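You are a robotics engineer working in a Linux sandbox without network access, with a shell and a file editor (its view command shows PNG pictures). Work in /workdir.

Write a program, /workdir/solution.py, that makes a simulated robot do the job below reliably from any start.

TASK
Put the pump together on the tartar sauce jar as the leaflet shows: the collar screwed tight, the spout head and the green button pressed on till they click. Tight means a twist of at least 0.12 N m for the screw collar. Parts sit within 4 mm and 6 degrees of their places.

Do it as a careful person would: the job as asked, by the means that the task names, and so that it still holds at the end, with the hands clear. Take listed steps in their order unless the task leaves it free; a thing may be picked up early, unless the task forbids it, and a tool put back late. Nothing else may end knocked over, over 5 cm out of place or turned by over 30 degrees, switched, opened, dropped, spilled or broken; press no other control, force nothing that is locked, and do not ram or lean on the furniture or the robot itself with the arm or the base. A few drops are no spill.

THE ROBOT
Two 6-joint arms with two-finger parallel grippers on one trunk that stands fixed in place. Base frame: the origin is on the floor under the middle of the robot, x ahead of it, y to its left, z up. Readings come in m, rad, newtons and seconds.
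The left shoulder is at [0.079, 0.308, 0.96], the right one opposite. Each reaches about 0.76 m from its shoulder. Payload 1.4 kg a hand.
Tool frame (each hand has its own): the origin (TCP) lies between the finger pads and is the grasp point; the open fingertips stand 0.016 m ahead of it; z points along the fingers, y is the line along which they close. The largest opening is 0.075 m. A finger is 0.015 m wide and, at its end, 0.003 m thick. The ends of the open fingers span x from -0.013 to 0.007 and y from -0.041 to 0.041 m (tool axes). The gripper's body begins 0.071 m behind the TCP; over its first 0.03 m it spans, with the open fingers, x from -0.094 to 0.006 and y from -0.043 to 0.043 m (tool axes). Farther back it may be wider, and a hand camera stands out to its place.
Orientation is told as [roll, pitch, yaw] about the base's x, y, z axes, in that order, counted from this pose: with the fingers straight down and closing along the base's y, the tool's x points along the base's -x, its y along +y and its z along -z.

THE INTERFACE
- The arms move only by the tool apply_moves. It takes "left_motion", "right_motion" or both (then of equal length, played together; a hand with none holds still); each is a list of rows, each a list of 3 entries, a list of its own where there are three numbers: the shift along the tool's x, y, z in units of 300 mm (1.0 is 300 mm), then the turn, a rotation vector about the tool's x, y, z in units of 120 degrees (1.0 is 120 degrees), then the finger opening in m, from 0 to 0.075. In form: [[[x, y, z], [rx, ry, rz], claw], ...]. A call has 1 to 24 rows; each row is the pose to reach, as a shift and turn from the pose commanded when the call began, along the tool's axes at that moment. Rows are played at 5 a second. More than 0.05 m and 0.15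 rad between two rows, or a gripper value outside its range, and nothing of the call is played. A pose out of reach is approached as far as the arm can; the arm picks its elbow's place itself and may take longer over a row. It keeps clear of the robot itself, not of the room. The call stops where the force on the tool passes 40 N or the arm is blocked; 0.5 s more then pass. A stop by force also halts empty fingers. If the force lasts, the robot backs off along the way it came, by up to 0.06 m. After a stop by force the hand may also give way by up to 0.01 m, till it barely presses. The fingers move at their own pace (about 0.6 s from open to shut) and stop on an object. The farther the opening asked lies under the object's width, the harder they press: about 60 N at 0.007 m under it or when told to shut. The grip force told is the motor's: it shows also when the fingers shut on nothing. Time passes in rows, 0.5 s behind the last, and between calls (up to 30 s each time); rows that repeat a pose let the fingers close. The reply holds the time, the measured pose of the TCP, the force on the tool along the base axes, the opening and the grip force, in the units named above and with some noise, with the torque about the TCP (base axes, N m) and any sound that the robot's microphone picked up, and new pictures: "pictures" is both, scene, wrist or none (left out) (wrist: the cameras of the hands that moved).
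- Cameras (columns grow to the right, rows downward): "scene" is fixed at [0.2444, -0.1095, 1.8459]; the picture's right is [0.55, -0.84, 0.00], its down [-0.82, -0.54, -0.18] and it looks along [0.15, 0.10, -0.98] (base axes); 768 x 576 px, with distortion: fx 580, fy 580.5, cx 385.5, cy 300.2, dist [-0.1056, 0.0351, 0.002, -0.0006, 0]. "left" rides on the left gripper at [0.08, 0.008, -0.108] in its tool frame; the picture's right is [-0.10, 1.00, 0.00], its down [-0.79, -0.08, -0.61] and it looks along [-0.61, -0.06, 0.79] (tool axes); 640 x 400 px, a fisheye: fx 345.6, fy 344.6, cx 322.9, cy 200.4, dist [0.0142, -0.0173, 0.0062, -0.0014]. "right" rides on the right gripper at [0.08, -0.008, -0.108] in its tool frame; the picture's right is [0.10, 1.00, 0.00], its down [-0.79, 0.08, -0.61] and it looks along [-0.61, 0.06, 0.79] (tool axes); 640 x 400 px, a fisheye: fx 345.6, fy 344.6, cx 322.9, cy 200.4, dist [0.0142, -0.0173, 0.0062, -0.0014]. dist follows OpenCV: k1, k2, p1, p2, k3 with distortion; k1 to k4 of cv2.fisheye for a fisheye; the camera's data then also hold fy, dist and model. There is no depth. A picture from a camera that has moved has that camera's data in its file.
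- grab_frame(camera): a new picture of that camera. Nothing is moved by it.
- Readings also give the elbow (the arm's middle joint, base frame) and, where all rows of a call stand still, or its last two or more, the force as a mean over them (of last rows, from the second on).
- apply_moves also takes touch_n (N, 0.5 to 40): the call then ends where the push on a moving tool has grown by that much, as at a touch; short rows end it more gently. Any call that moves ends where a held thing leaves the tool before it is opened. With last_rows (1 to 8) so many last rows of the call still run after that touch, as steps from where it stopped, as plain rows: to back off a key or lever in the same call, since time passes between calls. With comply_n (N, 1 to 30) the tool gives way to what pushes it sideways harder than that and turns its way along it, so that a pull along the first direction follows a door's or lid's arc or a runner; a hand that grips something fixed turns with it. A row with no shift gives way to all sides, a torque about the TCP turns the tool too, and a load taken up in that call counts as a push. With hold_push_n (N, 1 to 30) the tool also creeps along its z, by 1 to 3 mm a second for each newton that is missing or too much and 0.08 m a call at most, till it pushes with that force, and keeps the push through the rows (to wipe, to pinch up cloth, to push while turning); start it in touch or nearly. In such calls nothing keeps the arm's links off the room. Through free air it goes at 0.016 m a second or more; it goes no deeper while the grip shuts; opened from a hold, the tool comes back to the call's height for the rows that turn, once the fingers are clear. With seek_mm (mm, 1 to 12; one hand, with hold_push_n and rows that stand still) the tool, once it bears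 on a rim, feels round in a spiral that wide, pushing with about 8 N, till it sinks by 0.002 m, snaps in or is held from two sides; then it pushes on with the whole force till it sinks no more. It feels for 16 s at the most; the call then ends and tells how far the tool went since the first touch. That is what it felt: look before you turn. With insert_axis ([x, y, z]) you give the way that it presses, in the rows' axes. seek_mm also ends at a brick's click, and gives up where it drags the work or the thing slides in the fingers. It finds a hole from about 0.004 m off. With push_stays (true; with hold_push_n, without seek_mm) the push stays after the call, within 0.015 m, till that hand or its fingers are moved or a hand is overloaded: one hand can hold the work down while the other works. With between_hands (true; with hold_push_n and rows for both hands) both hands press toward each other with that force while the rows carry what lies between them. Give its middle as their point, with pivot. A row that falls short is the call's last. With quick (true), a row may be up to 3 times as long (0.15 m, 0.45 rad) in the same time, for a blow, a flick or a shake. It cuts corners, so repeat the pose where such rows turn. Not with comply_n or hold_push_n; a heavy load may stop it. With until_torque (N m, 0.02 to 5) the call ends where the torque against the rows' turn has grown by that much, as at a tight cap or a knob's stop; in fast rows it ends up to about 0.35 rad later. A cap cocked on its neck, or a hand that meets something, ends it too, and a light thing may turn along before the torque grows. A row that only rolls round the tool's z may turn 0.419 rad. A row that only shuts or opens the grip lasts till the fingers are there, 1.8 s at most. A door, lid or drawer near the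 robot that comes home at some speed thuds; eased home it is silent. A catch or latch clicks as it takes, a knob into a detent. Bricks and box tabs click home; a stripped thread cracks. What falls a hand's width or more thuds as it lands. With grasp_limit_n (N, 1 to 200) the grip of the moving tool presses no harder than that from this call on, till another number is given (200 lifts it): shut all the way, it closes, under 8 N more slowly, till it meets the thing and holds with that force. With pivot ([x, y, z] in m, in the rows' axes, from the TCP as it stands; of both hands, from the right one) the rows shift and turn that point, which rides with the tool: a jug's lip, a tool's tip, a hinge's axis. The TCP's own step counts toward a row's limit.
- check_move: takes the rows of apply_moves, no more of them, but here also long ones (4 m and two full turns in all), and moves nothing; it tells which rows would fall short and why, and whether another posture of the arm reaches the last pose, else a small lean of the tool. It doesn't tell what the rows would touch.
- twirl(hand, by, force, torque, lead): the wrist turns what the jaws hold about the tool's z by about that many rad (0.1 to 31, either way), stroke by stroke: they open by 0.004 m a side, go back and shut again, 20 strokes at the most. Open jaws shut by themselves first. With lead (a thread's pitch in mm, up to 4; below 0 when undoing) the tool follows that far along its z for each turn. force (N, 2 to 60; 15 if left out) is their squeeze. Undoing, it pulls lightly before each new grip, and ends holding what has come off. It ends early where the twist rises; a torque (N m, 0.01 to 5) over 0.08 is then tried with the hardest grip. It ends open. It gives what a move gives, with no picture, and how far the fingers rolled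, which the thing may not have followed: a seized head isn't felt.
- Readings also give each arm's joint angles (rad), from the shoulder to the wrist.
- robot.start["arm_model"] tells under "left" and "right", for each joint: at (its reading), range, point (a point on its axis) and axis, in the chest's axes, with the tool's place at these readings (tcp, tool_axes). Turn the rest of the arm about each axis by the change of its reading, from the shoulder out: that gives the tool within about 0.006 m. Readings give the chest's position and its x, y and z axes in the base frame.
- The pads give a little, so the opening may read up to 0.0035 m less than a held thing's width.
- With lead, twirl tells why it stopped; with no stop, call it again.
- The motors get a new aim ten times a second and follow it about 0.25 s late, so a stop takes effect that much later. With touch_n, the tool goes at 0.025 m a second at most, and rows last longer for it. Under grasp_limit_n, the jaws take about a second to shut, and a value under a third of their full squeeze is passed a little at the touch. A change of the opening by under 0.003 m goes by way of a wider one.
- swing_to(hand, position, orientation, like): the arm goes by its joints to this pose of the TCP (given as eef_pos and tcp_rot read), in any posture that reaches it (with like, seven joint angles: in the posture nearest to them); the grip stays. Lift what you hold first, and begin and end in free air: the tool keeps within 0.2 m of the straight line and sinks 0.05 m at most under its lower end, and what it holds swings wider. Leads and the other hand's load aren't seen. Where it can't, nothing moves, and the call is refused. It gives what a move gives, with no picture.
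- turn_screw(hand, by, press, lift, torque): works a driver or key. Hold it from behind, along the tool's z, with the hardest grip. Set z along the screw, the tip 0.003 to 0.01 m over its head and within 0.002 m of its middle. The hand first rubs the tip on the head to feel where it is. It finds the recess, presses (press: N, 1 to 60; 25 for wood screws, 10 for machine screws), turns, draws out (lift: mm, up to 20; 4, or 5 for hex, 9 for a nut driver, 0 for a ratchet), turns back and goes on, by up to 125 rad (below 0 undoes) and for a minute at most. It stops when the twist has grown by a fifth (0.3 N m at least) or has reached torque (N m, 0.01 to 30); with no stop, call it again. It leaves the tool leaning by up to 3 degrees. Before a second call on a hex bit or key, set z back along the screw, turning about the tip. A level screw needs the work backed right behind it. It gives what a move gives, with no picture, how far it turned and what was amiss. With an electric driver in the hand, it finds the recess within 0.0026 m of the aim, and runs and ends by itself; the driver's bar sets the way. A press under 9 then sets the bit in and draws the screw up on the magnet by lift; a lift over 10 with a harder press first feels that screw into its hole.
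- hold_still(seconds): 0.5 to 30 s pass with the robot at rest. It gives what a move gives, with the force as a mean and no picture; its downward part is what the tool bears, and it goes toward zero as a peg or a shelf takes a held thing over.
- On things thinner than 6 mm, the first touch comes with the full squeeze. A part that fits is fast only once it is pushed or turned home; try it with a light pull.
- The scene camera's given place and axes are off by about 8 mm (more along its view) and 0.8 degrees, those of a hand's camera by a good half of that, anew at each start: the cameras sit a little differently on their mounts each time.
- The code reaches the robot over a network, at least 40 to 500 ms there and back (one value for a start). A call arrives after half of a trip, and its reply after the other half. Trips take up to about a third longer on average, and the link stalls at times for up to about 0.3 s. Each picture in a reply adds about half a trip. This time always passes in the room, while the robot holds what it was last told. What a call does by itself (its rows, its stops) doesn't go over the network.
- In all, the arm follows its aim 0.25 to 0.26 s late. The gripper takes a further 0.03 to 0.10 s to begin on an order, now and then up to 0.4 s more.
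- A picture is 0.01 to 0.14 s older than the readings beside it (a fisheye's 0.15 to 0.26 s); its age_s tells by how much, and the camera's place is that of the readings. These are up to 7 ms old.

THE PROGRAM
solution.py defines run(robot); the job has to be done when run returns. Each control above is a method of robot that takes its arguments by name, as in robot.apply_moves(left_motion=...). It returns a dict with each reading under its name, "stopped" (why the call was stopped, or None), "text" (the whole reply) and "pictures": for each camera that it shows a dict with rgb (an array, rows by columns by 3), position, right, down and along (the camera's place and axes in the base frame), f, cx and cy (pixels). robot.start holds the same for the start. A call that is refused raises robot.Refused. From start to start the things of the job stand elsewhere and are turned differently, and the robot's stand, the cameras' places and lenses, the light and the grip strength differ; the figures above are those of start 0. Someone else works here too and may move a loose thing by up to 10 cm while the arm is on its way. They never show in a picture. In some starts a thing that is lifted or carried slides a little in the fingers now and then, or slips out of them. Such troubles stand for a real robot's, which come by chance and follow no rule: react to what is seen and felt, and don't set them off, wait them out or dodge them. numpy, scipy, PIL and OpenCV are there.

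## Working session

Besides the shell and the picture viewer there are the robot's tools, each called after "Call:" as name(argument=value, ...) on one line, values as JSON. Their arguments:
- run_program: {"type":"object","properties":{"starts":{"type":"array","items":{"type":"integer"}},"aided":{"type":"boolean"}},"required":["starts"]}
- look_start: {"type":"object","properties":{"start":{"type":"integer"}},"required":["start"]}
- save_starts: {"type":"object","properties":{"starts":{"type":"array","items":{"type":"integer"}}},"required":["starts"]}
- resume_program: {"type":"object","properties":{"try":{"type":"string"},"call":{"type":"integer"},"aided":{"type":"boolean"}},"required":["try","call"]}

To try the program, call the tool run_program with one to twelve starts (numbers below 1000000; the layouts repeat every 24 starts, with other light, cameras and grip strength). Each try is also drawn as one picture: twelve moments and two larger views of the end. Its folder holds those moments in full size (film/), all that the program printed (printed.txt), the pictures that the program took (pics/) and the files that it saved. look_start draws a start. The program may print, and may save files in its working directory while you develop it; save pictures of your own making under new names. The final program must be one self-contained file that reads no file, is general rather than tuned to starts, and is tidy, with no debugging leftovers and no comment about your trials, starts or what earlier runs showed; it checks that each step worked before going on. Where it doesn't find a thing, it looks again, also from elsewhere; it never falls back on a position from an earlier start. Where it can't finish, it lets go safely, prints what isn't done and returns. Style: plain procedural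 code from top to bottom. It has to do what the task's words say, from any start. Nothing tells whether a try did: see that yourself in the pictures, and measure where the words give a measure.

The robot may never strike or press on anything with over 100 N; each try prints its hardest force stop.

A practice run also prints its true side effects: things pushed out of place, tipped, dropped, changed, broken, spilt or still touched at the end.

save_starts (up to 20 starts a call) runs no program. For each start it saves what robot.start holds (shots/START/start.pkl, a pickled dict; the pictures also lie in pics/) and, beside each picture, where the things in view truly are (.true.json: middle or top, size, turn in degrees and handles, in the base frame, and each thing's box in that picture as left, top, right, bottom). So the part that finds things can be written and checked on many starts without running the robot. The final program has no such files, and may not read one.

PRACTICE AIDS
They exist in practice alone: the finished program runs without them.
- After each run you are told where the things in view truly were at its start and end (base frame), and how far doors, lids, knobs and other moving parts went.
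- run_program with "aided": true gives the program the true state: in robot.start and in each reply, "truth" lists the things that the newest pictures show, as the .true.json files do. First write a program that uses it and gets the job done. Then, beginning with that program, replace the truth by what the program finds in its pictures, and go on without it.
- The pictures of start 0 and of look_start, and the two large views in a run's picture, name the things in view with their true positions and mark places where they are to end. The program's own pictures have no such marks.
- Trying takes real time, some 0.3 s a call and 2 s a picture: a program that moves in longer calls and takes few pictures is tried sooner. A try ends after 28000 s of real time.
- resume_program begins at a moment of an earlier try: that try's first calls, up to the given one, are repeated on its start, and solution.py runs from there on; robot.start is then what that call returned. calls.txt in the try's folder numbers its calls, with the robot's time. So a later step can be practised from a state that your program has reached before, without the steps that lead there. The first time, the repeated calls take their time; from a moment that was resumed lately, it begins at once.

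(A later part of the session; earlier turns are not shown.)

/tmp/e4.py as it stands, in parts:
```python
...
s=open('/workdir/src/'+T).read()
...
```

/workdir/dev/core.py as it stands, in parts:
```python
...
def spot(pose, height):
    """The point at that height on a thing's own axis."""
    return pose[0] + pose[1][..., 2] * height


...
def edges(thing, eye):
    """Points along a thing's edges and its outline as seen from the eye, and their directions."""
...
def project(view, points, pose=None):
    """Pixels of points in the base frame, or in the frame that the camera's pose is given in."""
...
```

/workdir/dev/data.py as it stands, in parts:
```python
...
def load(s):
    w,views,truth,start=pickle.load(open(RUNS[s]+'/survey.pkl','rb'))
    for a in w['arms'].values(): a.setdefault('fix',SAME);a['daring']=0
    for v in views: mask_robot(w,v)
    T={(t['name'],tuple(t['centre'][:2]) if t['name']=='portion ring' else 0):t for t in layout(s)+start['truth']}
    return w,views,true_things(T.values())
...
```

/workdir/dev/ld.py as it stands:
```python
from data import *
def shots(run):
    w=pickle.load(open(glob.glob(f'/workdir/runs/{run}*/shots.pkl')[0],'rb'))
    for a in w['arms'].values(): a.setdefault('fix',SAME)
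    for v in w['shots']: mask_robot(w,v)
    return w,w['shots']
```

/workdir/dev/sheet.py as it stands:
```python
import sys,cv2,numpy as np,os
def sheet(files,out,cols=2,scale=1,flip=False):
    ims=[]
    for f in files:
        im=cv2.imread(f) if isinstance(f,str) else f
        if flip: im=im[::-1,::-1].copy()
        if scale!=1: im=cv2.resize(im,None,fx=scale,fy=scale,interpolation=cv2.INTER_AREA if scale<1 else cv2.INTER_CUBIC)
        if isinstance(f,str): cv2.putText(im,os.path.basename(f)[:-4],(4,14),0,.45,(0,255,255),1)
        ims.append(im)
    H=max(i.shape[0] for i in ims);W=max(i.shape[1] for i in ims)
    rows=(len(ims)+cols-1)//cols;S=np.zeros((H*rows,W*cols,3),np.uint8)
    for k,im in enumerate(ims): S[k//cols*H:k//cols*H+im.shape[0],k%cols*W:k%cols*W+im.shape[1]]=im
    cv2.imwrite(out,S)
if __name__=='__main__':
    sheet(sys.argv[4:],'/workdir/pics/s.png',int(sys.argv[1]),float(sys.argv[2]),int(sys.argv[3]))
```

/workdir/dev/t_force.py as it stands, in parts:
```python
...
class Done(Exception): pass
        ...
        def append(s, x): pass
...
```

View /workdir/runs/034_start216/film.png

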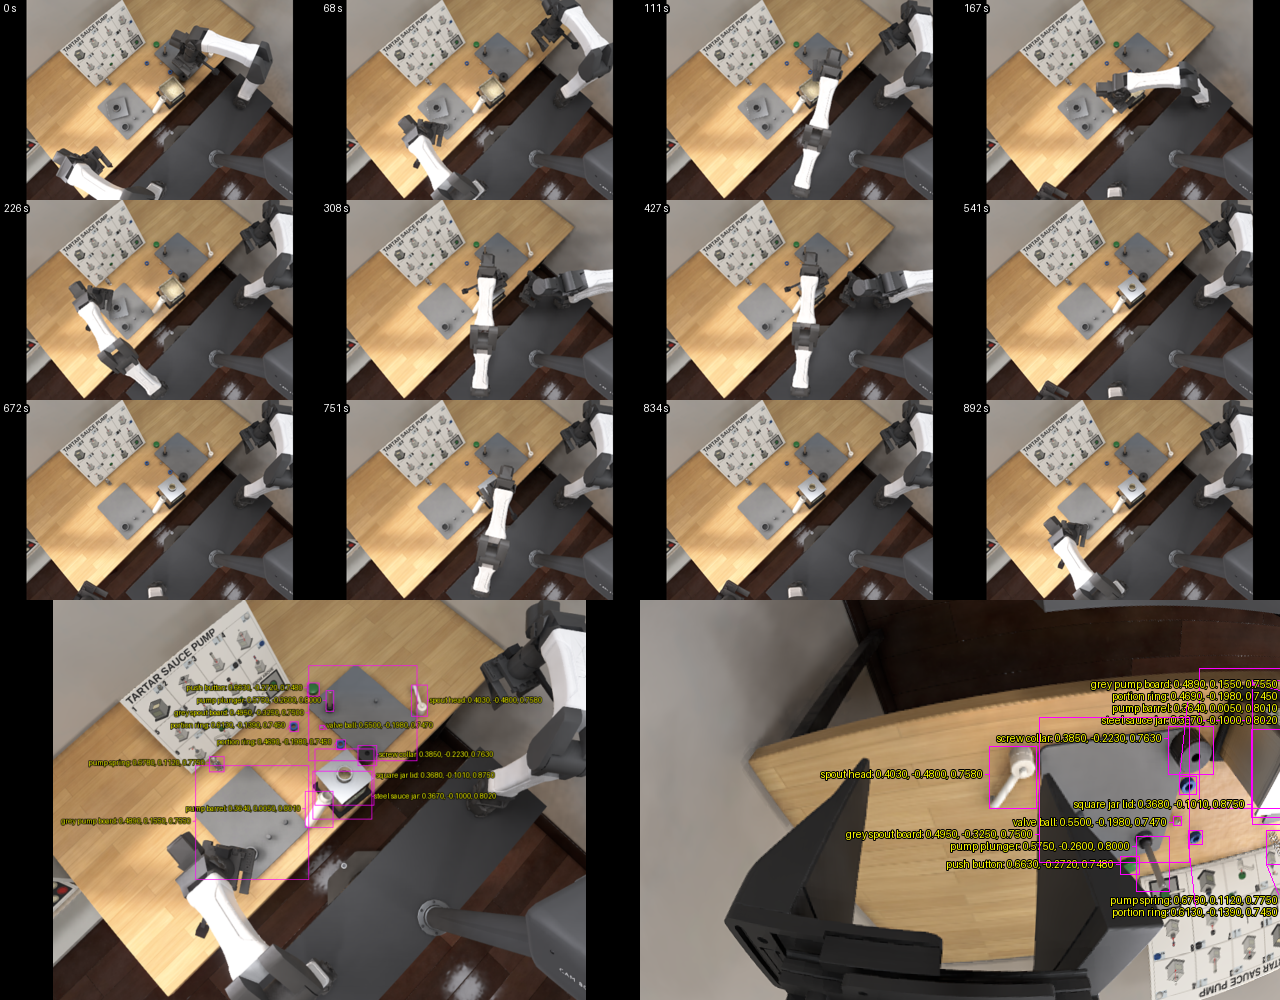

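```bash
cd /workdir/runs; head -18 034_start216/notes.txt | cut -c1-330 | sed 's/np.float[0-9]*//g'; grep -n "^find" 034_start216/notes.txt | sed 's/np.float[0-9]*//g' | cut -c1-260 | tail -26; ls 034_start216 034_start216/pics | head -50; cat ../dev/f2.py; grep -n DBG ../src/30_cam.py ../src/40_move.py ../src/45_find.py | cut -c1-220; head -5 034_start216/calls.txt | cut -c1-300
```

```text
fingers left [-2.17  2.12  9.3   0.74  3.52 -1.38] px 0.1654
fingers right [ 1.43  3.52  0.92  1.88  5.1  -3.41] px 0.1235
find pump board [((0.55), (0.13), 0), ((0.48), (0.23), 0), ((0.44), (0.05), 0), ((0.4), (0.09), 0), ((0.55), (0.14), 1), ((0.48), (0.11), 0), ((0.44), (0.09), 0), ((0.4), 
find spout board [((0.55), (0.32), 1), ((0.44), (0.07), 0), ((0.4), (0.11), 0), ((0.39), (0.04), 0), ((0.55), (0.18), 0), ((0.44), (0.07), 0), ((0.4), (0.12), 0), ((0.39), 
find spout board [((0.55), (0.32), 1), ((0.48), (0.17), 0), ((0.44), (0.07), 0), ((0.4), (0.11), 0), ((0.55), (0.18), 0), ((0.48), (0.16), 0), ((0.44), (0.07), 0), ((0.4), 
find pump board [((0.48), (0.23), 0), ((0.35), (0.06), 0), ((0.48), (0.11), 0), ((0.35), (0.09), 0)] [487.98 154.5  739.39]
find jar [((0.96), (0.33), 0)] [ 367.84 -100.41  740.81]
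find lid [((0.57), (0.26), 0), ((0.49), (0.08), 0), ((0.49), (0.07), 6), ((0.47), (0.1), 5)] [527.88 180.66 748.64]
find ring [((0.37), (0.5), 0), ((0.29), (0.53), 0), ((0.21), (0.19), 79), ((0.2), (0.28), 97), ((0.19), (0.26), 85), ((0.19), (0.25), 86)] [ 611.96 -138.8   739.86]
find ring [((0.29), (0.53), 0), ((0.19), (0.34), 101), ((0.18), (0.26), 100), ((0.18), (0.23), 95), ((0.17), (0.25), 86)] [ 469.67 -197.9   740.04]
find button [((0.34), (0.48), 0)] [ 662.83 -271.07  739.82]
find spout [((0.32), (0.09), 0), ((0.31), (0.31), 1), ((0.27), (0.01), 1)] [ 373.48 -458.72  740.6 ]
find spring [((0.45), (0.39), 0)] [670.98 106.27 740.25]
find barrel [((0.33), (0.06), 0), ((0.29), (0.1), 0), ((0.29), (0.07), 81), ((0.28), (0.07), 0), ((0.28), (0.05), 0), ((0.24), (0.05), 92), ((0.24), (0.04), 32), ((0.24), 
find plunger [((0.23), (0.09), 0), ((0.22), (0.1), 0), ((0.19), (0.15), 20), ((0.19), (0.25), 0), (0.3, (0.39), 1)] [ 575.17 -259.62  747.61]
find collar [((0.75), (0.63), 0)] [ 386.07 -223.15  748.45]
find ball [((0.39), (0.27), 0)] [ 550.26 -197.84  740.  ]
CHECKPOINT looking_the_table_over call 12 t 35.5 cpu 35.1353
8:find lid [((0.57), (0.26), 0), ((0.49), (0.08), 0), ((0.49), (0.07), 6), ((0.47), (0.1), 5)] [527.88 180.66 748.64]
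9:find ring [((0.37), (0.5), 0), ((0.29), (0.53), 0), ((0.21), (0.19), 79), ((0.2), (0.28), 97), ((0.19), (0.26), 85), ((0.19), (0.25), 86)] [ 611.96 -138.8   739.86]
10:find ring [((0.29), (0.53), 0), ((0.19), (0.34), 101), ((0.18), (0.26), 100), ((0.18), (0.23), 95), ((0.17), (0.25), 86)] [ 469.67 -197.9   740.04]
11:find button [((0.34), (0.48), 0)] [ 662.83 -271.07  739.82]
12:find spout [((0.32), (0.09), 0), ((0.31), (0.31), 1), ((0.27), (0.01), 1)] [ 373.48 -458.72  740.6 ]
13:find spring [((0.45), (0.39), 0)] [670.98 106.27 740.25]
14:find barrel [((0.33), (0.06), 0), ((0.29), (0.1), 0), ((0.29), (0.07), 81), ((0.28), (0.07), 0), ((0.28), (0.05), 0), ((0.24), (0.05), 92), ((0.24), (0.04), 32), ((0.24), (0.06), 30), ((0.24), (0.06), 31), ((0.23), (0.08), 36), ((0.23), 0.0, 87), ((0.21), (
15:find plunger [((0.23), (0.09), 0), ((0.22), (0.1), 0), ((0.19), (0.15), 20), ((0.19), (0.25), 0), (0.3, (0.39), 1)] [ 575.17 -259.62  747.61]
16:find collar [((0.75), (0.63), 0)] [ 386.07 -223.15  748.45]
17:find ball [((0.39), (0.27), 0)] [ 550.26 -197.84  740.  ]
33:find barrel [((0.52), (0.17), 0), ((0.43), (0.06), 0), ((0.39), (0.17), 0)] [ 611.15 -223.5   748.04]
48:find barrel [((0.53), (0.14), 0), ((0.44), (0.15), 0), ((0.41), (0.28), 0), ((0.41), (0.37), 16)] [370.85   8.75 746.02]
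63:find barrel [((0.62), (0.15), 0), ((0.5), (0.13), 0)] [ 610.36 -223.96  747.85]
78:find barrel [((0.55), (0.14), 0), ((0.5), (0.17), 0), ((0.48), (0.13), 0), ((0.4), (0.12), 0)] [495.72 177.46 748.09]
86:find barrel [((0.68), (0.16), 0), ((0.58), (0.17), 8), ((0.49), (0.13), 0)] [ 606.92 -220.37  748.  ]
99:find barrel [((0.73), (0.22), 8), ((0.68), (0.15), 0), ((0.56), (0.17), 10), ((0.54), (0.12), 0), ((0.73), (0.32), 167)] [387.31 211.29 891.12]
297:find barrel [((0.53), (0.17), 0), ((0.52), (0.28), 0), ((0.43), (0.06), 0), ((0.43), (0.14), 0), ((0.52), (0.4), 97), ((0.43), (0.34), 29)] [421.04 -54.86 935.54]
312:find barrel [((0.69), (0.21), 0), ((0.53), (0.14), 0), ((0.5), (0.15), 0)] [350.37 -73.09 867.42]
327:find barrel [((0.79), (0.23), 0), ((0.65), (0.16), 0), ((0.59), (0.16), 0), ((0.79), (0.29), 96)] [409.72 -53.39 936.12]
348:find barrel [((0.49), (0.19), 0), ((0.43), (0.29), 5), ((0.39), (0.08), 0)] [402.54 206.78 736.1 ]
363:find barrel [((0.68), (0.22), 0), ((0.52), (0.11), 0), ((0.49), (0.14), 0)] [350.7  -71.58 867.42]
378:find barrel [((0.78), (0.24), 0), ((0.62), (0.16), 0), ((0.6), (0.13), 0)] [350.72 -71.77 867.44]
399:find barrel [((0.53), (0.16), 0), ((0.43), (0.25), 4), ((0.39), (0.14), 0)] [401.5  208.18 737.04]
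414:find barrel [((0.7), (0.2), 0), ((0.52), (0.16), 2), ((0.51), (0.14), 0)] [350.56 -72.35 867.57]
427:find barrel [((0.8), (0.24), 0), ((0.59), (0.14), 0)] [350.44 -72.54 868.29]
448:find barrel [((0.53), (0.16), 0), ((0.43), (0.24), 8), ((0.42), (0.14), 0)] [410.45 207.35 739.27]
034_start216:
calls.txt
cp122_lid_taken.pkl
cp12_looking_the_table_over.pkl
cp186_setting_the_lid_in.pkl
cp77_drawing_the_jar_near.pkl
cp77_finding_all_parts.pkl
cp84_lid_taken.pkl
film
film.png
notes.txt
pics
printed.txt
solution.py
texts.txt

034_start216/pics:
000_left.json
000_left.png
000_right.json
000_right.png
000_scene.json
000_scene.png
003_left.json
003_left.png
003_right.json
003_right.png
005_left.json
005_left.png
005_right.json
005_right.png
006_left.json
006_left.png
006_right.json
006_right.png
008_left.json
008_left.png
008_right.json
008_right.png
009_left.json
009_left.png
009_right.json
009_right.png
011_left.json
011_left.png
011_right.json
011_right.png
012_left.json
012_left.png
012_right.json
from data import *
import time,sys,core
ORDER=["pump board","spout board","leaflet","jar","lid","ring","ring","button","spout","spring","barrel","plunger","collar","ball"]
for s in map(int,sys.argv[1:]):
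    w,views,T=true_world(s);t0=time.time();log=[];core.note=lambda *a:log.append(a)
    survey(w,views);miss=14-len(w['things']);out=[str([(l['pose'][0][:2],round(np.degrees(yaw_of(l['pose'][1])))) for l in w['things'][:1]])];TT={KIND[t['name']]:t['tilt'] for t in layout(s) if t['name'] in KIND}
    for g in w['things']:
        tt=[t for t in T if t['kind']==g['kind']]
        if not tt: continue
        t=min(tt,key=lambda t:norm(middle_of(t)-middle_of(g)));d=norm(middle_of(t)-middle_of(g))*1e3
        a=np.degrees(np.arccos(min(abs(t['pose'][1][:,2]@g['pose'][1][:,2]),1)));y=np.degrees(wrap(yaw_of(t['pose'][1])-yaw_of(g['pose'][1]),np.pi/2 if g['kind'] in('jar','lid') else 2*np.pi))*(g['kind'] in UNROUND)
        if d>1.5 or a>3.5 or abs(y)>1.5 or g['score']<.25: out.append('%s %.2f d%.1f a%.0f(%.0f) y%.0f'%(g['kind'],g['score'],d,a,np.degrees(lean_of(g['pose'][1])),y))
    jar=named(w,'jar');read_label(w,views);k=int(round(wrap(yaw_of([t for t in T if t['kind']=='jar'][0]['pose'][1])-yaw_of(jar['pose'][1]))/np.pi*2))%4
    print(s,'%.0fs'%(time.time()-t0),miss,*out,flush=True)
    pickle.dump((w['things'],log,w['behind']),open('/workdir/dev/found/%d.pkl'%s,'wb'))
../src/30_cam.py:69:    note("fingers", arm["name"], change * 1e3, "px", np.median(np.abs(found)))  #DBG
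../src/30_cam.py:82:    view["aim"] = world["arms"].get(name, {}).get("aim")  #DBG
../src/30_cam.py:83:    view["t"] = world["reply"]["t"]  #DBG
../src/40_move.py:137:    note("travel", arm["name"], count, "spare", best[0], "ends", end_room * 1e3, "rows", len(best[2]))  #DBG
../src/40_move.py:144:        note("REGAIN", arm["name"], (arm["aim"] - arm["q"]) * 1e3)  #DBG
../src/40_move.py:212:        note("  RESTLESS", [norm(tool_pose(arm)[0] - was) for arm, was in zip(arms, before)])  #DBG
../src/40_move.py:216:    expected = [expected_pose(world, view) for view in views]  #DBG
../src/40_move.py:218:    for view, was in zip(views, expected):  #DBG
../src/40_move.py:219:        view["truth"] = world["reply"].get("truth")  #DBG
../src/40_move.py:220:        world.setdefault("shots", []).append(view)  #DBG
../src/40_move.py:221:        note("  look", view["name"], len(world["shots"]) - 1, "ties", view["ties"], pose_error(view["pose"], was) * 1e3, "t", view["t"])  #DBG
../src/40_move.py:229:    world.setdefault("shots", []).append(view)  #DBG
../src/40_move.py:259:            note("watch", arm["name"], azimuth[k], slope[k], far[k], cost[k])  #DBG
../src/45_find.py:287:        note("find", kind, [(round(t["colour"], 2), round(t["score"], 2), round(np.degrees(lean_of(t["pose"][1])))) for t in tries], best and best["pose"][0] * 1e3)  #DBG
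1 0.9 s swing_to
2 2.2 s swing_to
3 6.0 s apply_moves
4 8.7 s apply_moves
5 11.6 s apply_moves
```

```bash
cd /workdir; ls dev; ls -la runs/034_start201 | head -40; grep -E "look left" runs/034_start201/notes.txt | awk '{print $5}' | tr '\n' ' '; for s in 200 202 203 217 218 219 220 221 222 223; do echo; echo $s; awk '/CHECKPOINT spout_taken/{f=1} /CHECKPOINT setting_the_spout/{f=0} f' runs/034_start$s/notes.txt | grep -E "dipped|RUBBED|watch|look" | tail -4| cut -c1-120; done
```

```text
a1.py
a1b.py
a1c.py
a2.py
a3.py
a4.py
a5.py
a6.py
a7.py
a8.py
a9.py
b1.py
b2.py
b3.py
b4.py
body.pkl
build.sh
c65.py
cam.py
col.py
core.py
data.py
dbg.py
dims.py
dr2.py
drops.py
ed.py
edge.py
explore1.py
explore2.py
explore3.py
f1.py
f2.py
final.sh
fine.py
fingers.py
fingers2.py
fitcal.py
found
found_030
g1.py
g2.py
gt.pkl
gt.py
guard.pkl
k1.py
kin.py
lag.py
lay.py
ld.py
leaf.py
lg.py
lint.py
m19.py
mc.py
mcd.py
mkworld.py
mock.py
n.sh
nud.py
ov.py
s1.py
s2.py
s3.py
sfm.py
sheet.py
shots.py
sp.py
t1.py
t2.py
t3.py
t53.py
t_drop.py
t_e1.py
t_e2.py
t_e3.py
t_e4.py
t_e5.py
t_e6.py
t_e7.py
t_e8.py
t_force.py
t_j.py
t_job.py
t_m1.py
t_plan.py
t_survey.py
tau.py
tr.py
vc.py
vw.py
y1.py
total 265216
drwxr-xr-x   4 agent agent      4096 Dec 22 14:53 .
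drwxr-xr-x 125 agent agent      4096 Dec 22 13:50 ..
-rw-r--r--   1 agent agent     21861 Jan  1  1970 calls.txt
-rw-r--r--   1 agent agent   1239425 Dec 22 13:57 cp105_setting_the_lid_in.pkl
-rw-r--r--   1 agent agent   1239654 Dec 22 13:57 cp112_barrel_taken.pkl
-rw-r--r--   1 agent agent   1238555 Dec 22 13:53 cp12_finding_all_parts.pkl
-rw-r--r--   1 agent agent   1238555 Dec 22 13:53 cp12_looking_the_table_over.pkl
-rw-r--r--   1 agent agent   1239660 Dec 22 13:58 cp130_setting_the_barrel_in.pkl
-rw-r--r--   1 agent agent   1239890 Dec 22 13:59 cp137_ball_taken.pkl
-rw-r--r--   1 agent agent   1239797 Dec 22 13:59 cp150_setting_the_ball_in.pkl
-rw-r--r--   1 agent agent   1240023 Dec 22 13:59 cp157_spring_taken.pkl
-rw-r--r--   1 agent agent   1240029 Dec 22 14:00 cp173_setting_the_spring_in.pkl
-rw-r--r--   1 agent agent   1240255 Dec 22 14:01 cp181_plunger_taken.pkl
-rw-r--r--   1 agent agent   1240360 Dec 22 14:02 cp201_setting_the_plunger_in.pkl
-rw-r--r--   1 agent agent   1240357 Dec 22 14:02 cp208_collar_taken.pkl
-rw-r--r--   1 agent agent   1240363 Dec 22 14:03 cp227_setting_the_collar_in.pkl
-rw-r--r--   1 agent agent   1240232 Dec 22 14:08 cp290_screwing_the_collar_tight.pkl
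-rw-r--r--   1 agent agent   1240580 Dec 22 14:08 cp298_ring_taken.pkl
-rw-r--r--   1 agent agent   1240573 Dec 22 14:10 cp330_ring_taken.pkl
-rw-r--r--   1 agent agent   1240582 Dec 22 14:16 cp363_setting_the_ring_in.pkl
-rw-r--r--   1 agent agent   1240819 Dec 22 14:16 cp370_ring_taken.pkl
-rw-r--r--   1 agent agent   1240825 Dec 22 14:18 cp389_setting_the_ring_in.pkl
-rw-r--r--   1 agent agent   1241054 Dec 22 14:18 cp396_spout_taken.pkl
-rw-r--r--   1 agent agent   1241043 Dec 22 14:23 cp473_spout_taken.pkl
-rw-r--r--   1 agent agent   1241171 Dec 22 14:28 cp562_spout_taken.pkl
-rw-r--r--   1 agent agent   1241160 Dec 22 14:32 cp628_spout_taken.pkl
-rw-r--r--   1 agent agent   1241288 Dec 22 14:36 cp685_spout_taken.pkl
-rw-r--r--   1 agent agent   1241276 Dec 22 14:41 cp759_spout_taken.pkl
-rw-r--r--   1 agent agent   1241404 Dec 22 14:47 cp837_spout_taken.pkl
-rw-r--r--   1 agent agent   1239268 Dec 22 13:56 cp84_drawing_the_jar_near.pkl
-rw-r--r--   1 agent agent   1239371 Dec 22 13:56 cp92_lid_taken.pkl
drwxr-xr-x   2 agent agent      4096 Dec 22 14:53 film
-rw-r--r--   1 agent agent   1350902 Jan  1  1970 film.png
-rw-r--r--   1 agent agent    151297 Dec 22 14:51 notes.txt
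drwxr-xr-x   2 agent agent     20480 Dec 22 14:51 pics
-rw-r--r--   1 agent agent       305 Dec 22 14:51 printed.txt
-rw-r--r--   1 agent agent 234983675 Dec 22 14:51 shots.pkl
-rw-r--r--   1 agent agent    141516 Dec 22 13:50 solution.py
-rw-r--r--   1 agent agent     95482 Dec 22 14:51 texts.txt
35 35 57 38 33 46 112 36 41 36 20 40 39 42 51 44 43 41 51 0 0 0 0 22 42 39 43 0 0 49 37 39 44 38 28 41 13 0 0 0 15 0 0 0 0 0 0 0 14 13 0 0 0 0 0 13 0 13 0 0 12 12 0 0 0 14 14 0 0 0 0 0 0 0 0 0 0 0 0 0 0 0 0 0 0 12 12 12 0 13 0 15 13 12 0 12 0 0 0 13 14 12 12 14 0 14 15 16 0 15 0 14 13 0 13 0 14 13 0 0 12 0 
200
dipped spout [  0.03   0.74  -7.28 -12.01   4.28   0.31] F [-4.3 -1.6  1.8]
watch left -0.6 0.2 0.28 3.142
  look right 108 ties 56 [ 0.07 -0.35 -0.21 -1.84  1.33 -3.77] t 1032.1
  look left 109 ties 0 [-0.    0.01 -0.   -0.01 -0.   -0.01] t 1032.1

202
dipped spout [ -0.2    0.38  -4.73  -2.     2.04 -12.88] F [-3.4  1.6  3. ]
watch right 0.6 0.2 0.28 3.2337
  look left 77 ties 57 [ 0.09  0.02 -0.34  3.61 -3.56 -2.17] t 783.4
  look right 78 ties 12 [ 0.28  0.    0.07  0.81 -3.06 -1.63] t 783.4

203
dipped spout [  0.8   -1.3   -5.21 -15.44 -10.73   2.54] F [-2.6  1.2  3.6]
watch right 0.6 0.2 0.28 2.5399
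  look left 95 ties 44 [-0.06  0.1  -0.18  1.06 -1.27  0.44] t 975.4
  look right 96 ties 15 [ 0.13 -0.06  0.1   1.46 -3.04 -0.19] t 975.4

217
dipped spout [  0.68  -0.87  -6.88 -14.63   6.06 -24.03] F [-4.5 -2.3  2.6]
watch left -1.6 0.2 0.28 3.2495
  look right 94 ties 81 [ 0.03 -0.02  0.14  0.43  0.96  0.46] t 915.5
  look left 95 ties 12 [-0.05 -0.07 -0.04  1.13  0.61 -0.53] t 915.5

218
dipped spout [ 1.36  0.48 -5.45  0.5  11.95 10.67] F [-4.2  0.9  1.7]
watch right 0.6 0.2 0.28 3.3354
  look left 87 ties 52 [-0.04  0.14 -0.24  0.46  1.44  3.39] t 806.8
  look right 88 ties 14 [ 0.09 -0.    0.21  1.58 -2.85 -0.08] t 806.8

219
dipped spout [ 0.14 -0.21 -4.76  5.09  8.78 -5.51] F [-2.6 -3.1  1.2]
watch left -0.4 0.2 0.28 2.567
  look right 100 ties 35 [-0.55  0.3   0.02  2.29  4.03  3.76] t 1150.1
  look left 101 ties 30 [ 0.42  0.14 -0.21  5.51 -4.76 -0.2 ] t 1150.1

220
dipped spout [-0.58  1.38 -4.95  8.43  8.33 -0.92] F [-3.8 -3.6  1.7]
watch left -0.8 0.35 0.28 2.8036
  look right 79 ties 68 [ 0.14  0.04 -0.52 -1.7  -2.13 -1.11] t 712.8
  look left 80 ties 51 [ 0.65  0.07  0.72  0.78 -6.42  2.01] t 712.8

221
dipped spout [-0.69  2.34 -5.64 17.62 26.99  7.72] F [-4.2 -3.9  2.9]
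watch left -0.2 0.35 0.28 2.8634
  look right 83 ties 12 [-0.31  0.19  0.08  1.55 -1.16  2.92] t 741.9
  look left 84 ties 35 [ 0.45  0.04  0.28 -1.01 -1.61  2.92] t 741.9

222
dipped spout [-0.26  1.12 -5.48  3.51  1.55 11.28] F [-1.6 -2.1  3.5]
watch left -1.6 0.2 0.28 3.6123
  look right 77 ties 0 [0. 0. 0. 0. 0. 0.] t 923.8
  look left 78 ties 0 [0. 0. 0. 0. 0. 0.] t 923.8

223
dipped spout [-0.34  2.9  -4.21 -1.88 16.6   0.13] F [-2.2 -2.2  3. ]
watch left -0.2 0.2 0.28 2.6313
  look right 81 ties 19 [ 1.35  0.99  0.95  5.35 -4.84 -2.62] t 920.3
  look left 82 ties 23 [-0.03  0.02  0.2   1.85 -4.14 -1.3 ] t 920.3
```

```bash
cd /workdir; cat dev/shots.py dev/ov.py | head -70; awk '/CHECKPOINT spout_taken/{f=1} f' runs/034_start201/notes.txt | grep -E "dipped|RUBBED|watch|SETBACK|press|unloaded|HEARD" | cut -c1-130; grep -E "SEAT|dipped|SETBACK|lowered|WOBB|touched" runs/034_start201/notes.txt | grep -v spout | cut -c1-170 | tail -32
```

```text
import sys,pickle
from core import *
from sheet import sheet
def crop(v,centre,half=70,scale=4):
    p=project(v,np.array(centre))
    im=cv2.getRectSubPix(v['rgb'][...,::-1].copy(),(2*half,2*half),tuple(map(float,p)))[::-1,::-1]
    return cv2.resize(im,None,fx=scale,fy=scale,interpolation=cv2.INTER_CUBIC)
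if __name__=='__main__':
    w=pickle.load(open(sys.argv[1]+'/shots.pkl','rb'))
    S=w['shots'];print([(i,v['name'],v['tag']) for i,v in enumerate(S)])
    sheet([S[int(i)]['rgb'][...,::-1] for i in sys.argv[4:]],'/workdir/pics/s.png',int(sys.argv[2]),float(sys.argv[3]),1)
import sys,pickle
from core import *
from sheet import sheet
w,views,truth,start=pickle.load(open(sys.argv[1]+'/survey.pkl','rb'))
ims=[]
for v in views[:16]:
    im=v['rgb'][...,::-1].copy()
    for t in start['truth']:
        c=np.array(t['centre'])
        if ((c-v['pose'][0])@v['pose'][1])[2]<0: continue
        p=project(v,c)
        if np.abs(p).max()<2000: cv2.drawMarker(im,tuple(np.round(p).astype(int)),(0,0,255),cv2.MARKER_CROSS,9,1)
    im[v['clear']==0]//=2
    ims.append(im)
sheet(ims,'/workdir/pics/s.png',4,.7,1)
print(start['truth'][0])
watch left -1.4 0.2 0.28 2.8269
dipped spout [  3.3    2.76   1.66  28.1   -9.81 -12.93] F [-5.1 -3.8  5. ]
  RUBBED spout [  4.34   2.18   1.85  23.2  -33.28   1.96] F [3.3 2.  4.6]
dipped spout [ 1.63  1.94  1.21 -2.17 17.31 -6.84] F [-5.1 -3.2  3.9]
  RUBBED spout [  3.15   1.95   1.19  18.45 -29.79  -2.18] F [2.6 2.9 5.3]
dipped spout [  3.3    1.51   1.38 -10.5   13.31  11.95] F [-2.7 -2.5  4.6]
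  RUBBED spout [  4.11   1.81   1.73  20.61 -28.42   0.68] F [2.6 1.8 4.9]
dipped spout [ 1.89  2.87  1.77  8.87 18.82 -8.23] F [-3.8 -3.4  4.3]
  RUBBED spout [  4.58   1.3    1.94  21.55 -34.2    1.58] F [2.8 2.8 5.3]
SETBACK the spout doesn't go in 
watch left -1.2 0.2 0.28 2.6644
dipped spout [  3.23   0.74   0.81   7.78 -13.41  -8.51] F [-4.3 -3.7  4. ]
  RUBBED spout [  5.98   2.7    1.44  19.74 -37.73  -1.63] F [2.4 1.6 5.6]
dipped spout [ 1.83  1.79 -0.08 -6.28 14.01 10.56] F [-3.6 -2.5  3.5]
  RUBBED spout [  7.17   3.01   0.93  19.29 -38.43   0.33] F [2.7 2.1 4.7]
dipped spout [ 3.44  0.86  0.62 -8.27  2.01 -6.3 ] F [-3.  -1.1  1.1]
  RUBBED spout [  6.69   2.27   0.96  21.36 -34.95  -1.87] F [2.7 2.8 4.4]
dipped spout [ 3.15  1.88  0.43 -8.92 16.08 -2.33] F [-3.3 -1.9  3.4]
  RUBBED spout [  4.97   2.88   0.39  18.77 -34.87   1.07] F [2.8 2.4 4.6]
SETBACK the spout doesn't go in 
watch left -1.2 0.2 0.28 2.6495
dipped spout [-0.12  1.64 -0.03  5.49 -6.46 14.32] F [-3.  -3.5  2. ]
  RUBBED spout [  2.04   0.86  -0.01  16.56 -25.39   6.38] F [4.  3.2 4.5]
dipped spout [  0.82  -0.38   0.31 -10.99  12.34  -1.62] F [-4.  -2.7  2.6]
  RUBBED spout [  3.11   1.65   0.58  16.17 -31.79   3.98] F [3.8 1.6 6.2]
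dipped spout [ 0.94  1.41  0.38 -7.27 11.04  2.58] F [-2.8 -2.3  2.3]
  RUBBED spout [  1.83   1.66   0.54  19.83 -29.68   4.  ] F [3.3 2.8 5.2]
dipped spout [  1.1   -0.19  -0.46 -12.36   6.03 -19.73] F [-4.8 -3.2  1.7]
  RUBBED spout [  1.9    0.08   0.17  16.14 -29.35   3.51] F [3.9 2.5 6.3]
SETBACK the spout doesn't go in 
watch left -1.2 0.2 0.28 2.6479
dipped spout [  1.84   2.44  -0.53  14.25 -13.51  -3.02] F [-1.2 -1.1  5.6]
  RUBBED spout [  1.97   2.26  -0.17  17.21 -28.16   2.7 ] F [3.9 2.6 4.7]
dipped spout [  1.63   1.24  -0.08 -14.98   6.3   -6.2 ] F [-5.8 -3.6  2.5]
  RUBBED spout [  1.96   0.81   0.32  19.26 -31.77   3.37] F [2.5 2.3 3.3]
dipped spout [ 1.56  1.75  0.85 -5.95  3.55 12.4 ] F [-5.4 -4.8  2.9]
  RUBBED spout [  1.29   0.29   1.22  20.66 -29.17   1.33] F [4.1 2.9 5.3]
dipped spout [ 0.8   0.98  0.06 -8.18 27.62 17.96] F [-5.7 -3.5  1.8]
  RUBBED spout [  2.57   0.15  -0.11  16.55 -28.38   3.51] F [3.4 3.3 5.4]
SETBACK the spout doesn't go in 
watch left -0.8 0.2 0.28 2.5751
dipped spout [  0.24   1.08   0.23 -13.49 -15.04  -4.28] F [-3.5 -2.6  4.5]
  RUBBED spout [  2.27   0.33   0.73  17.59 -24.81   0.5 ] F [3.8 1.6 4.8]
dipped spout [ 2.1   0.45 -0.23 -9.54 12.7  -4.33] F [-5.1 -4.2  2.6]
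  RUBBED spout [  1.39   1.08   0.26  19.08 -22.46  -2.23] F [3.7 2.3 4.9]
dipped spout [  1.74   2.5    0.2  -15.29  19.36   6.1 ] F [-5.2 -3.7  3.9]
  RUBBED spout [  2.96   0.52   0.3   17.28 -26.77  -0.05] F [4.4 2.  4.9]
dipped spout [ -1.99   0.23  -0.51 -30.76  23.42   5.39] F [-3.5 -1.7  4.3]
  RUBBED spout [  1.31   0.35   0.3   21.71 -19.22   1.73] F [2.9 3.2 4.1]
SETBACK the spout doesn't go in 
watch left -0.8 0.2 0.28 2.5754
dipped spout [ 2.33  0.64  0.31 11.77 -6.1   2.16] F [-3.2 -3.1  3.8]
  RUBBED spout [  2.22   2.04   0.39  16.54 -24.02  -2.1 ] F [3.6 2.3 4.4]
dipped spout [  1.76   2.17   0.66 -22.1   17.51  -1.08] F [-5.2 -3.7  3.4]
  RUBBED spout [  2.33   1.61   1.07  25.09 -26.88   1.37] F [4.5 2.  4.4]
dipped spout [ 1.15  0.09 -0.09 -9.54 11.34 -4.66] F [-2.9 -1.5  3.8]
  RUBBED spout [  2.17   0.93   0.54  22.78 -25.42  -2.4 ] F [4.2 2.7 4.4]
dipped spout [ 1.3   2.77 -0.15 -6.51  8.17  6.71] F [-4.8 -4.3  1.4]
  RUBBED spout [  1.8    1.78  -0.06  17.23 -19.59   0.99] F [4.8 3.5 3. ]
SETBACK the spout doesn't go in 
watch left -0.8 0.2 0.28 2.5639
dipped spout [  2.41   1.59   0.01  11.45 -16.12   6.94] F [-1.9 -1.6  5.8]
  RUBBED spout [  2.35   1.49   0.47  19.77 -31.14   3.49] F [3.6 1.5 4. ]
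dipped spout [  3.51   3.08  -0.43 -19.27   0.12  -6.86] F [-3.8 -1.8  4.7]
  RUBBED spout [  2.78   3.13   0.07  23.74 -29.67  -1.43] F [3.1 2.8 3.7]
dipped spout [ -0.47   1.07  -0.76 -19.66   6.56   0.66] F [-4.1 -2.7  3.8]
  RUBBED spout [  0.61   2.03   0.4   22.39 -21.99  -0.95] F [2.6 1.4 3.6]
SEAT collar 0.6103 [ 0.41  0.88  0.72 -3.39  0.76  0.  ] height 152.0606
SEAT collar 0.6062 [ 0.69  0.3   1.    6.35 12.12 -0.04] height 142.9547
dipped ring [  0.05  -0.09 -13.99  40.03  23.79  -2.19] F [-0.3  0.1  1.4]
  lowered ring 42.0538 [ 0.81 -2.01  6.8  -7.92 -7.02 -1.01] F [ 2.5 -2.4  0.5] [ -3.26 -26.96  35.44 -38.18  -9.16   6.46]
  WOBBLED 0.05 [  4.19  -2.7    0.92 -14.75  -2.82   3.29] F [ 3.4 -2.7  1.7]
  lowered ring 41.7706 [  3.9   -3.01   7.19 -14.57 -12.92   1.81] F [ 2.9 -1.9 -0.2] [  5.09 -31.26  38.4  -27.88  11.05 -10.01]
  WOBBLED 0.065 [  2.86  -4.11   0.9  -16.21  -6.34   4.34] F [ 3.8 -3.9  1.3]
  lowered ring 41.8642 [  4.    -2.58   7.07 -11.77 -12.02   3.65] F [ 2.3 -1.9 -0.1] [ -1.13 -32.74  41.22 -31.99   8.9  -10.5 ]
  WOBBLED 0.08 [  3.94  -1.63   1.07 -18.34  -5.62   3.27] F [ 2.8 -1.5  0.5]
  lowered ring 42.0115 [  3.37  -2.48   6.63 -15.15 -10.08   3.61] F [ 0.5 -0.3  2.1] [  5.59  14.54  35.97 -28.79  12.09 -12.53]
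  WOBBLED 0.095 [  2.3   -2.18   0.85 -17.68  -7.91   6.11] F [ 3.5 -3.6  1.8]
  lowered ring 41.4933 [  2.82  -2.17   7.26 -15.13 -10.07   3.87] F [0.5 0.1 0.7] [ -1.64  17.16  34.86 -30.46  11.61 -13.08]
SETBACK the ring doesn't slide down 
dipped ring [ -1.14  -0.82 -15.     4.49  39.22  -3.68] F [0.1 1.4 0.2]
  lowered ring 40.8246 [ 2.38 -1.11  4.31 -7.56 -3.63  1.74] F [ 2.2 -3.3 -0.3] [  7.02 -33.07  40.95 -32.71  15.74 -12.83]
  lowered ring 37.1334 [ 2.51 -1.44  4.6  -5.29 -5.13  3.92] F [-0.3 -0.5  2.1] [  5.54   9.63  44.55 -38.38  11.18   4.25]
  WOBBLED 0.05 [ 2.18 -1.16 -1.27 -8.57 -4.3   3.  ] F [ 3.1 -3.   1.4]
  lowered ring 24.4548 [ 3.01 -0.8   5.21 -8.53 -7.3   6.22] F [ 0.3 -0.6  1.3] [ -0.58  13.24  40.16 -34.03  11.84 -14.59]
  WOBBLED 0.065 [ 2.98 -1.34 -0.71 -8.06  0.98  5.89] F [ 2.2 -3.2  1.1]
  lowered ring 20.9474 [ 2.93 -1.19  5.7  -8.16 -3.32  6.14] F [ 3.5 -2.4  0.8] [  7.26 -33.74  47.84 -42.67  14.02 -16.06]
  WOBBLED 0.08 [ 2.01 -0.43 -0.66 -9.97 -3.87  1.76] F [ 2.5 -3.   0.7]
  lowered ring 17.9909 [ 2.2  -1.4   5.39 -8.67 -9.51  2.75] F [-0.9  0.1  1.4] [  5.09  16.03  35.83 -30.23  11.45 -12.66]
  WOBBLED 0.095 [ 2.19 -0.95 -2.41 -8.21 -3.36  5.05] F [ 2.9 -3.3  1.2]
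  lowered ring 12.9685 [ 2.86  0.52  3.22 -6.98 -4.91  4.82] F [0.  0.3 1.1] [  0.89  14.45  31.87 -28.93  14.82 -11.93]
  lowered ring 8.1933 [ 1.73 -0.68  4.89 -5.3  -5.36  1.15] F [-0.2  0.5  1.7] [  3.85  16.49  37.45 -35.59  13.56   6.19]
touched ring [ 2.23 -0.24  1.04  2.85  2.12  2.35] F [-1.3  2.5  3.2]
SEAT ring 0.5089 [ 0.71  0.24  1.06  0.17  6.14 -0.  ] height 173.8512
dipped ring [  0.75   1.37 -16.14 -27.28  15.53  -2.28] F [-1.4 -0.6  0.1]
  lowered ring 28.6299 [ 0.1   1.68 -0.72  2.23 -0.57  1.31] F [3.9 2.6 0.7] [ -4.9  -29.15  16.23 -15.58  -6.91  -8.13]
  lowered ring 19.9144 [-0.16  1.19  1.43  0.25 -4.65  1.43] F [2.7 3.  1.4] [ -5.75 -24.04  17.54 -16.65   8.24  -7.66]
touched ring [-0.87  0.2   1.   -6.2  -0.36  3.02] F [-2.9 -1.4  3.2]
SEAT ring 0.4687 [-0.12  0.08  0.76  1.48 19.9  -0.1 ] height 184.6958
```

```bash
cd /workdir/dev; cat vw.py; cat > /tmp/v1.py <<'EOF'
import sys; sys.path.insert(0,'/workdir/dev')
from core import *
import pickle
from sheet import sheet
w=pickle.load(open('/workdir/runs/034_start201/shots.pkl','rb'));S=w['shots']
for i,v in enumerate(S):
    if 'fitted' in v and v['name']=='left':
        T={t['kind']:t for t in v['fitted']}
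        if T['plunger'].get('seated') and (i<95 or i%5==0): print(i,v['ties'],'top',spot(T['plunger']['pose'],.1043)*1e3,'foot',T['plunger']['pose'][0]*1e3,'collar',T['collar']['pose'][0]*1e3,'lid',T['lid']['pose'][0]*1e3)
ims=[]
for i in (82,83,91,92,200,201):
    v=S[i];T={t['kind']:t for t in v.get('fitted',[])}
    if not T: continue
    c=project(v,spot(T['plunger']['pose'],.095));s=4;h=60
    im=cv2.resize(cv2.getRectSubPix(v['rgb'][...,::-1].copy(),(2*h,2*h),tuple(map(float,c))),None,fx=s,fy=s,interpolation=cv2.INTER_CUBIC)
    for t in v['fitted']:
        for p in (project(v,edges(t,v['pose'][0])[0])-c+h)*s:
            if np.abs(p).max()<2000: cv2.circle(im,tuple(np.round(p).astype(int)),1,(0,0,255) if t['kind']=='plunger' else (0,255,0),-1)
    ims.append(im[::-1,::-1].copy())
sheet(ims,'/workdir/pics/s.png',2,1,1)
EOF
timeout 100 python3 /tmp/v1.py
```

```text
import sys
from ld import *
from sheet import sheet
run=sys.argv[1]; idx=[int(i) for i in sys.argv[2].split(',')]; kind=sys.argv[3]; h=float(sys.argv[4]); half=int(sys.argv[5]) if len(sys.argv)>5 else 90
draw=len(sys.argv)>6
w,vs=shots(run)
ims=[]
for i in idx:
    v=vs[i]; ts=[t for t in v.get('fitted',w['things']) if t['kind']==kind]
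    t=ts[-1]
    p=project(v,spot(t['pose'],h)); 
    S=4
    im=cv2.resize(v['rgb'][...,::-1],None,fx=S,fy=S,interpolation=cv2.INTER_CUBIC)
    if draw:
        for th in v.get('fitted',[]):
            if th['kind'] in sys.argv[6].split(','):
                pts,_=edges(th,v['pose'][0]); px,sh=in_sight(v,pts,placed(thing_solids(v['fitted'])+v['solids']))
                for q in px[sh]: cv2.circle(im,tuple(np.round((q+.5)*S-.5).astype(int)),2,(0,0,255),-1)
    im=cv2.copyMakeBorder(im,half*S,half*S,half*S,half*S,cv2.BORDER_CONSTANT)
    x,y=np.clip(np.round(p*S).astype(int),0,[640*S-1,400*S-1])
    ims.append(im[y:y+2*half*S,x:x+2*half*S].copy())
sheet(ims,'/workdir/pics/s.png',min(len(ims),3),540/(2*half*4),1)
49 22 top [435.21 -28.03 969.86] foot [434.71 -27.93 865.57] collar [519.09 207.57 747.99] lid [434.7  -27.25 858.78]
50 42 top [434.86 -27.12 969.69] foot [434.88 -27.83 865.4 ] collar [435.38 -25.52 991.13] lid [434.34 -27.13 858.8 ]
52 39 top [434.73 -27.08 969.69] foot [434.88 -27.83 865.39] collar [434.81 -27.22 955.17] lid [434.32 -27.11 858.8 ]
54 43 top [434.78 -27.26 969.05] foot [435.03 -27.9  864.75] collar [434.39 -26.94 892.06] lid [434.15 -27.3  858.65]
58 0 top [435.74 -28.41 969.72] foot [435.13 -28.02 865.42] collar [434.67 -27.52 882.95] lid [434.54 -28.06 858.55]
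59 0 top [435.74 -28.41 969.72] foot [435.13 -28.02 865.42] collar [434.67 -27.52 882.95] lid [434.54 -28.06 858.55]
60 49 top [435.89 -28.76 968.84] foot [435.16 -28.07 864.54] collar [434.82 -27.62 882.62] lid [434.49 -27.69 858.71]
62 37 top [435.93 -28.66 968.78] foot [435.17 -28.08 864.48] collar [434.78 -27.6  882.61] lid [434.55 -27.67 858.73]
64 39 top [435.75 -28.78 968.68] foot [435.17 -28.09 864.39] collar [434.76 -27.66 882.64] lid [434.59 -27.65 858.74]
66 44 top [435.23 -27.83 968.53] foot [435.22 -28.   864.23] collar [434.81 -27.7  882.55] lid [434.85 -27.65 858.72]
68 38 top [435.12 -27.75 968.48] foot [435.22 -27.99 864.18] collar [434.82 -27.7  882.65] lid [434.86 -27.64 858.72]
70 28 top [435.12 -27.67 968.48] foot [435.22 -27.98 864.18] collar [434.81 -27.72 882.66] lid [434.87 -27.62 858.72]
72 41 top [434.4  -27.69 968.64] foot [435.12 -28.03 864.34] collar [434.66 -28.06 882.79] lid [434.7  -27.65 858.74]
76 13 top [434.61 -28.05 968.59] foot [435.14 -28.09 864.3 ] collar [434.7  -28.29 882.68] lid [434.47 -28.27 858.76]
78 0 top [434.78 -28.18 968.68] foot [435.15 -28.1  864.38] collar [434.72 -28.32 882.65] lid [434.44 -28.34 858.77]
80 0 top [435.19 -27.55 968.69] foot [435.15 -28.07 864.39] collar [434.82 -28.54 882.63] lid [434.29 -28.63 858.84]
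83 0 top [434.88 -26.16 969.11] foot [435.16 -28.09 864.83] collar [434.82 -28.76 882.58] lid [434.32 -28.65 858.85]
86 15 top [434.71 -24.88 969.11] foot [435.15 -28.05 864.86] collar [434.8  -28.78 882.62] lid [434.31 -28.69 858.86]
88 0 top [434.38 -24.   969.1 ] foot [435.14 -28.02 864.88] collar [434.76 -28.78 882.62] lid [434.33 -28.72 858.86]
90 0 top [434.33 -23.27 969.03] foot [435.14 -28.   864.84] collar [434.74 -28.79 882.57] lid [434.33 -28.73 858.86]
92 0 top [434.27 -23.06 968.99] foot [435.14 -28.   864.81] collar [434.74 -28.77 882.53] lid [434.34 -28.78 858.86]
94 0 top [433.68 -23.03 969.29] foot [435.05 -27.94 865.12] collar [434.49 -28.68 882.58] lid [434.02 -28.63 858.86]
110 0 top [433.36 -21.1  968.95] foot [434.86 -27.88 864.89] collar [434.71 -28.61 882.49] lid [434.33 -28.75 858.91]
115 0 top [433.26 -19.73 968.73] foot [434.84 -27.85 864.75] collar [434.73 -28.57 882.46] lid [434.33 -28.68 858.92]
150 0 top [429.9  -18.33 970.52] foot [434.46 -27.88 866.76] collar [434.77 -28.72 882.26] lid [434.32 -28.55 858.86]
195 12 top [432.07 -12.78 969.43] foot [434.81 -27.4  866.2 ] collar [434.5  -28.99 882.68] lid [434.52 -28.89 858.78]
200 12 top [431.77 -13.45 969.51] foot [434.82 -27.4  866.19] collar [434.49 -29.02 882.72] lid [434.57 -28.93 858.75]
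225 0 top [432.76 -14.16 970.62] foot [435.3  -26.96 867.14] collar [434.5  -29.11 882.93] lid [434.76 -29.03 858.56]
245 16 top [431.73 -13.78 970.36] foot [435.56 -26.52 866.91] collar [434.62 -29.35 883.02] lid [434.73 -29.07 858.48]
250 15 top [431.68 -13.91 970.72] foot [435.61 -26.33 867.24] collar [434.65 -29.34 882.85] lid [434.76 -29.06 858.41]
255 14 top [431.98 -13.94 971.27] foot [435.67 -26.16 867.75] collar [434.77 -29.35 882.79] lid [434.81 -28.99 858.31]
280 0 top [431.65 -14.65 969.99] foot [436.04 -25.67 866.37] collar [434.78 -29.59 882.75] lid [434.73 -29.23 858.52]
```

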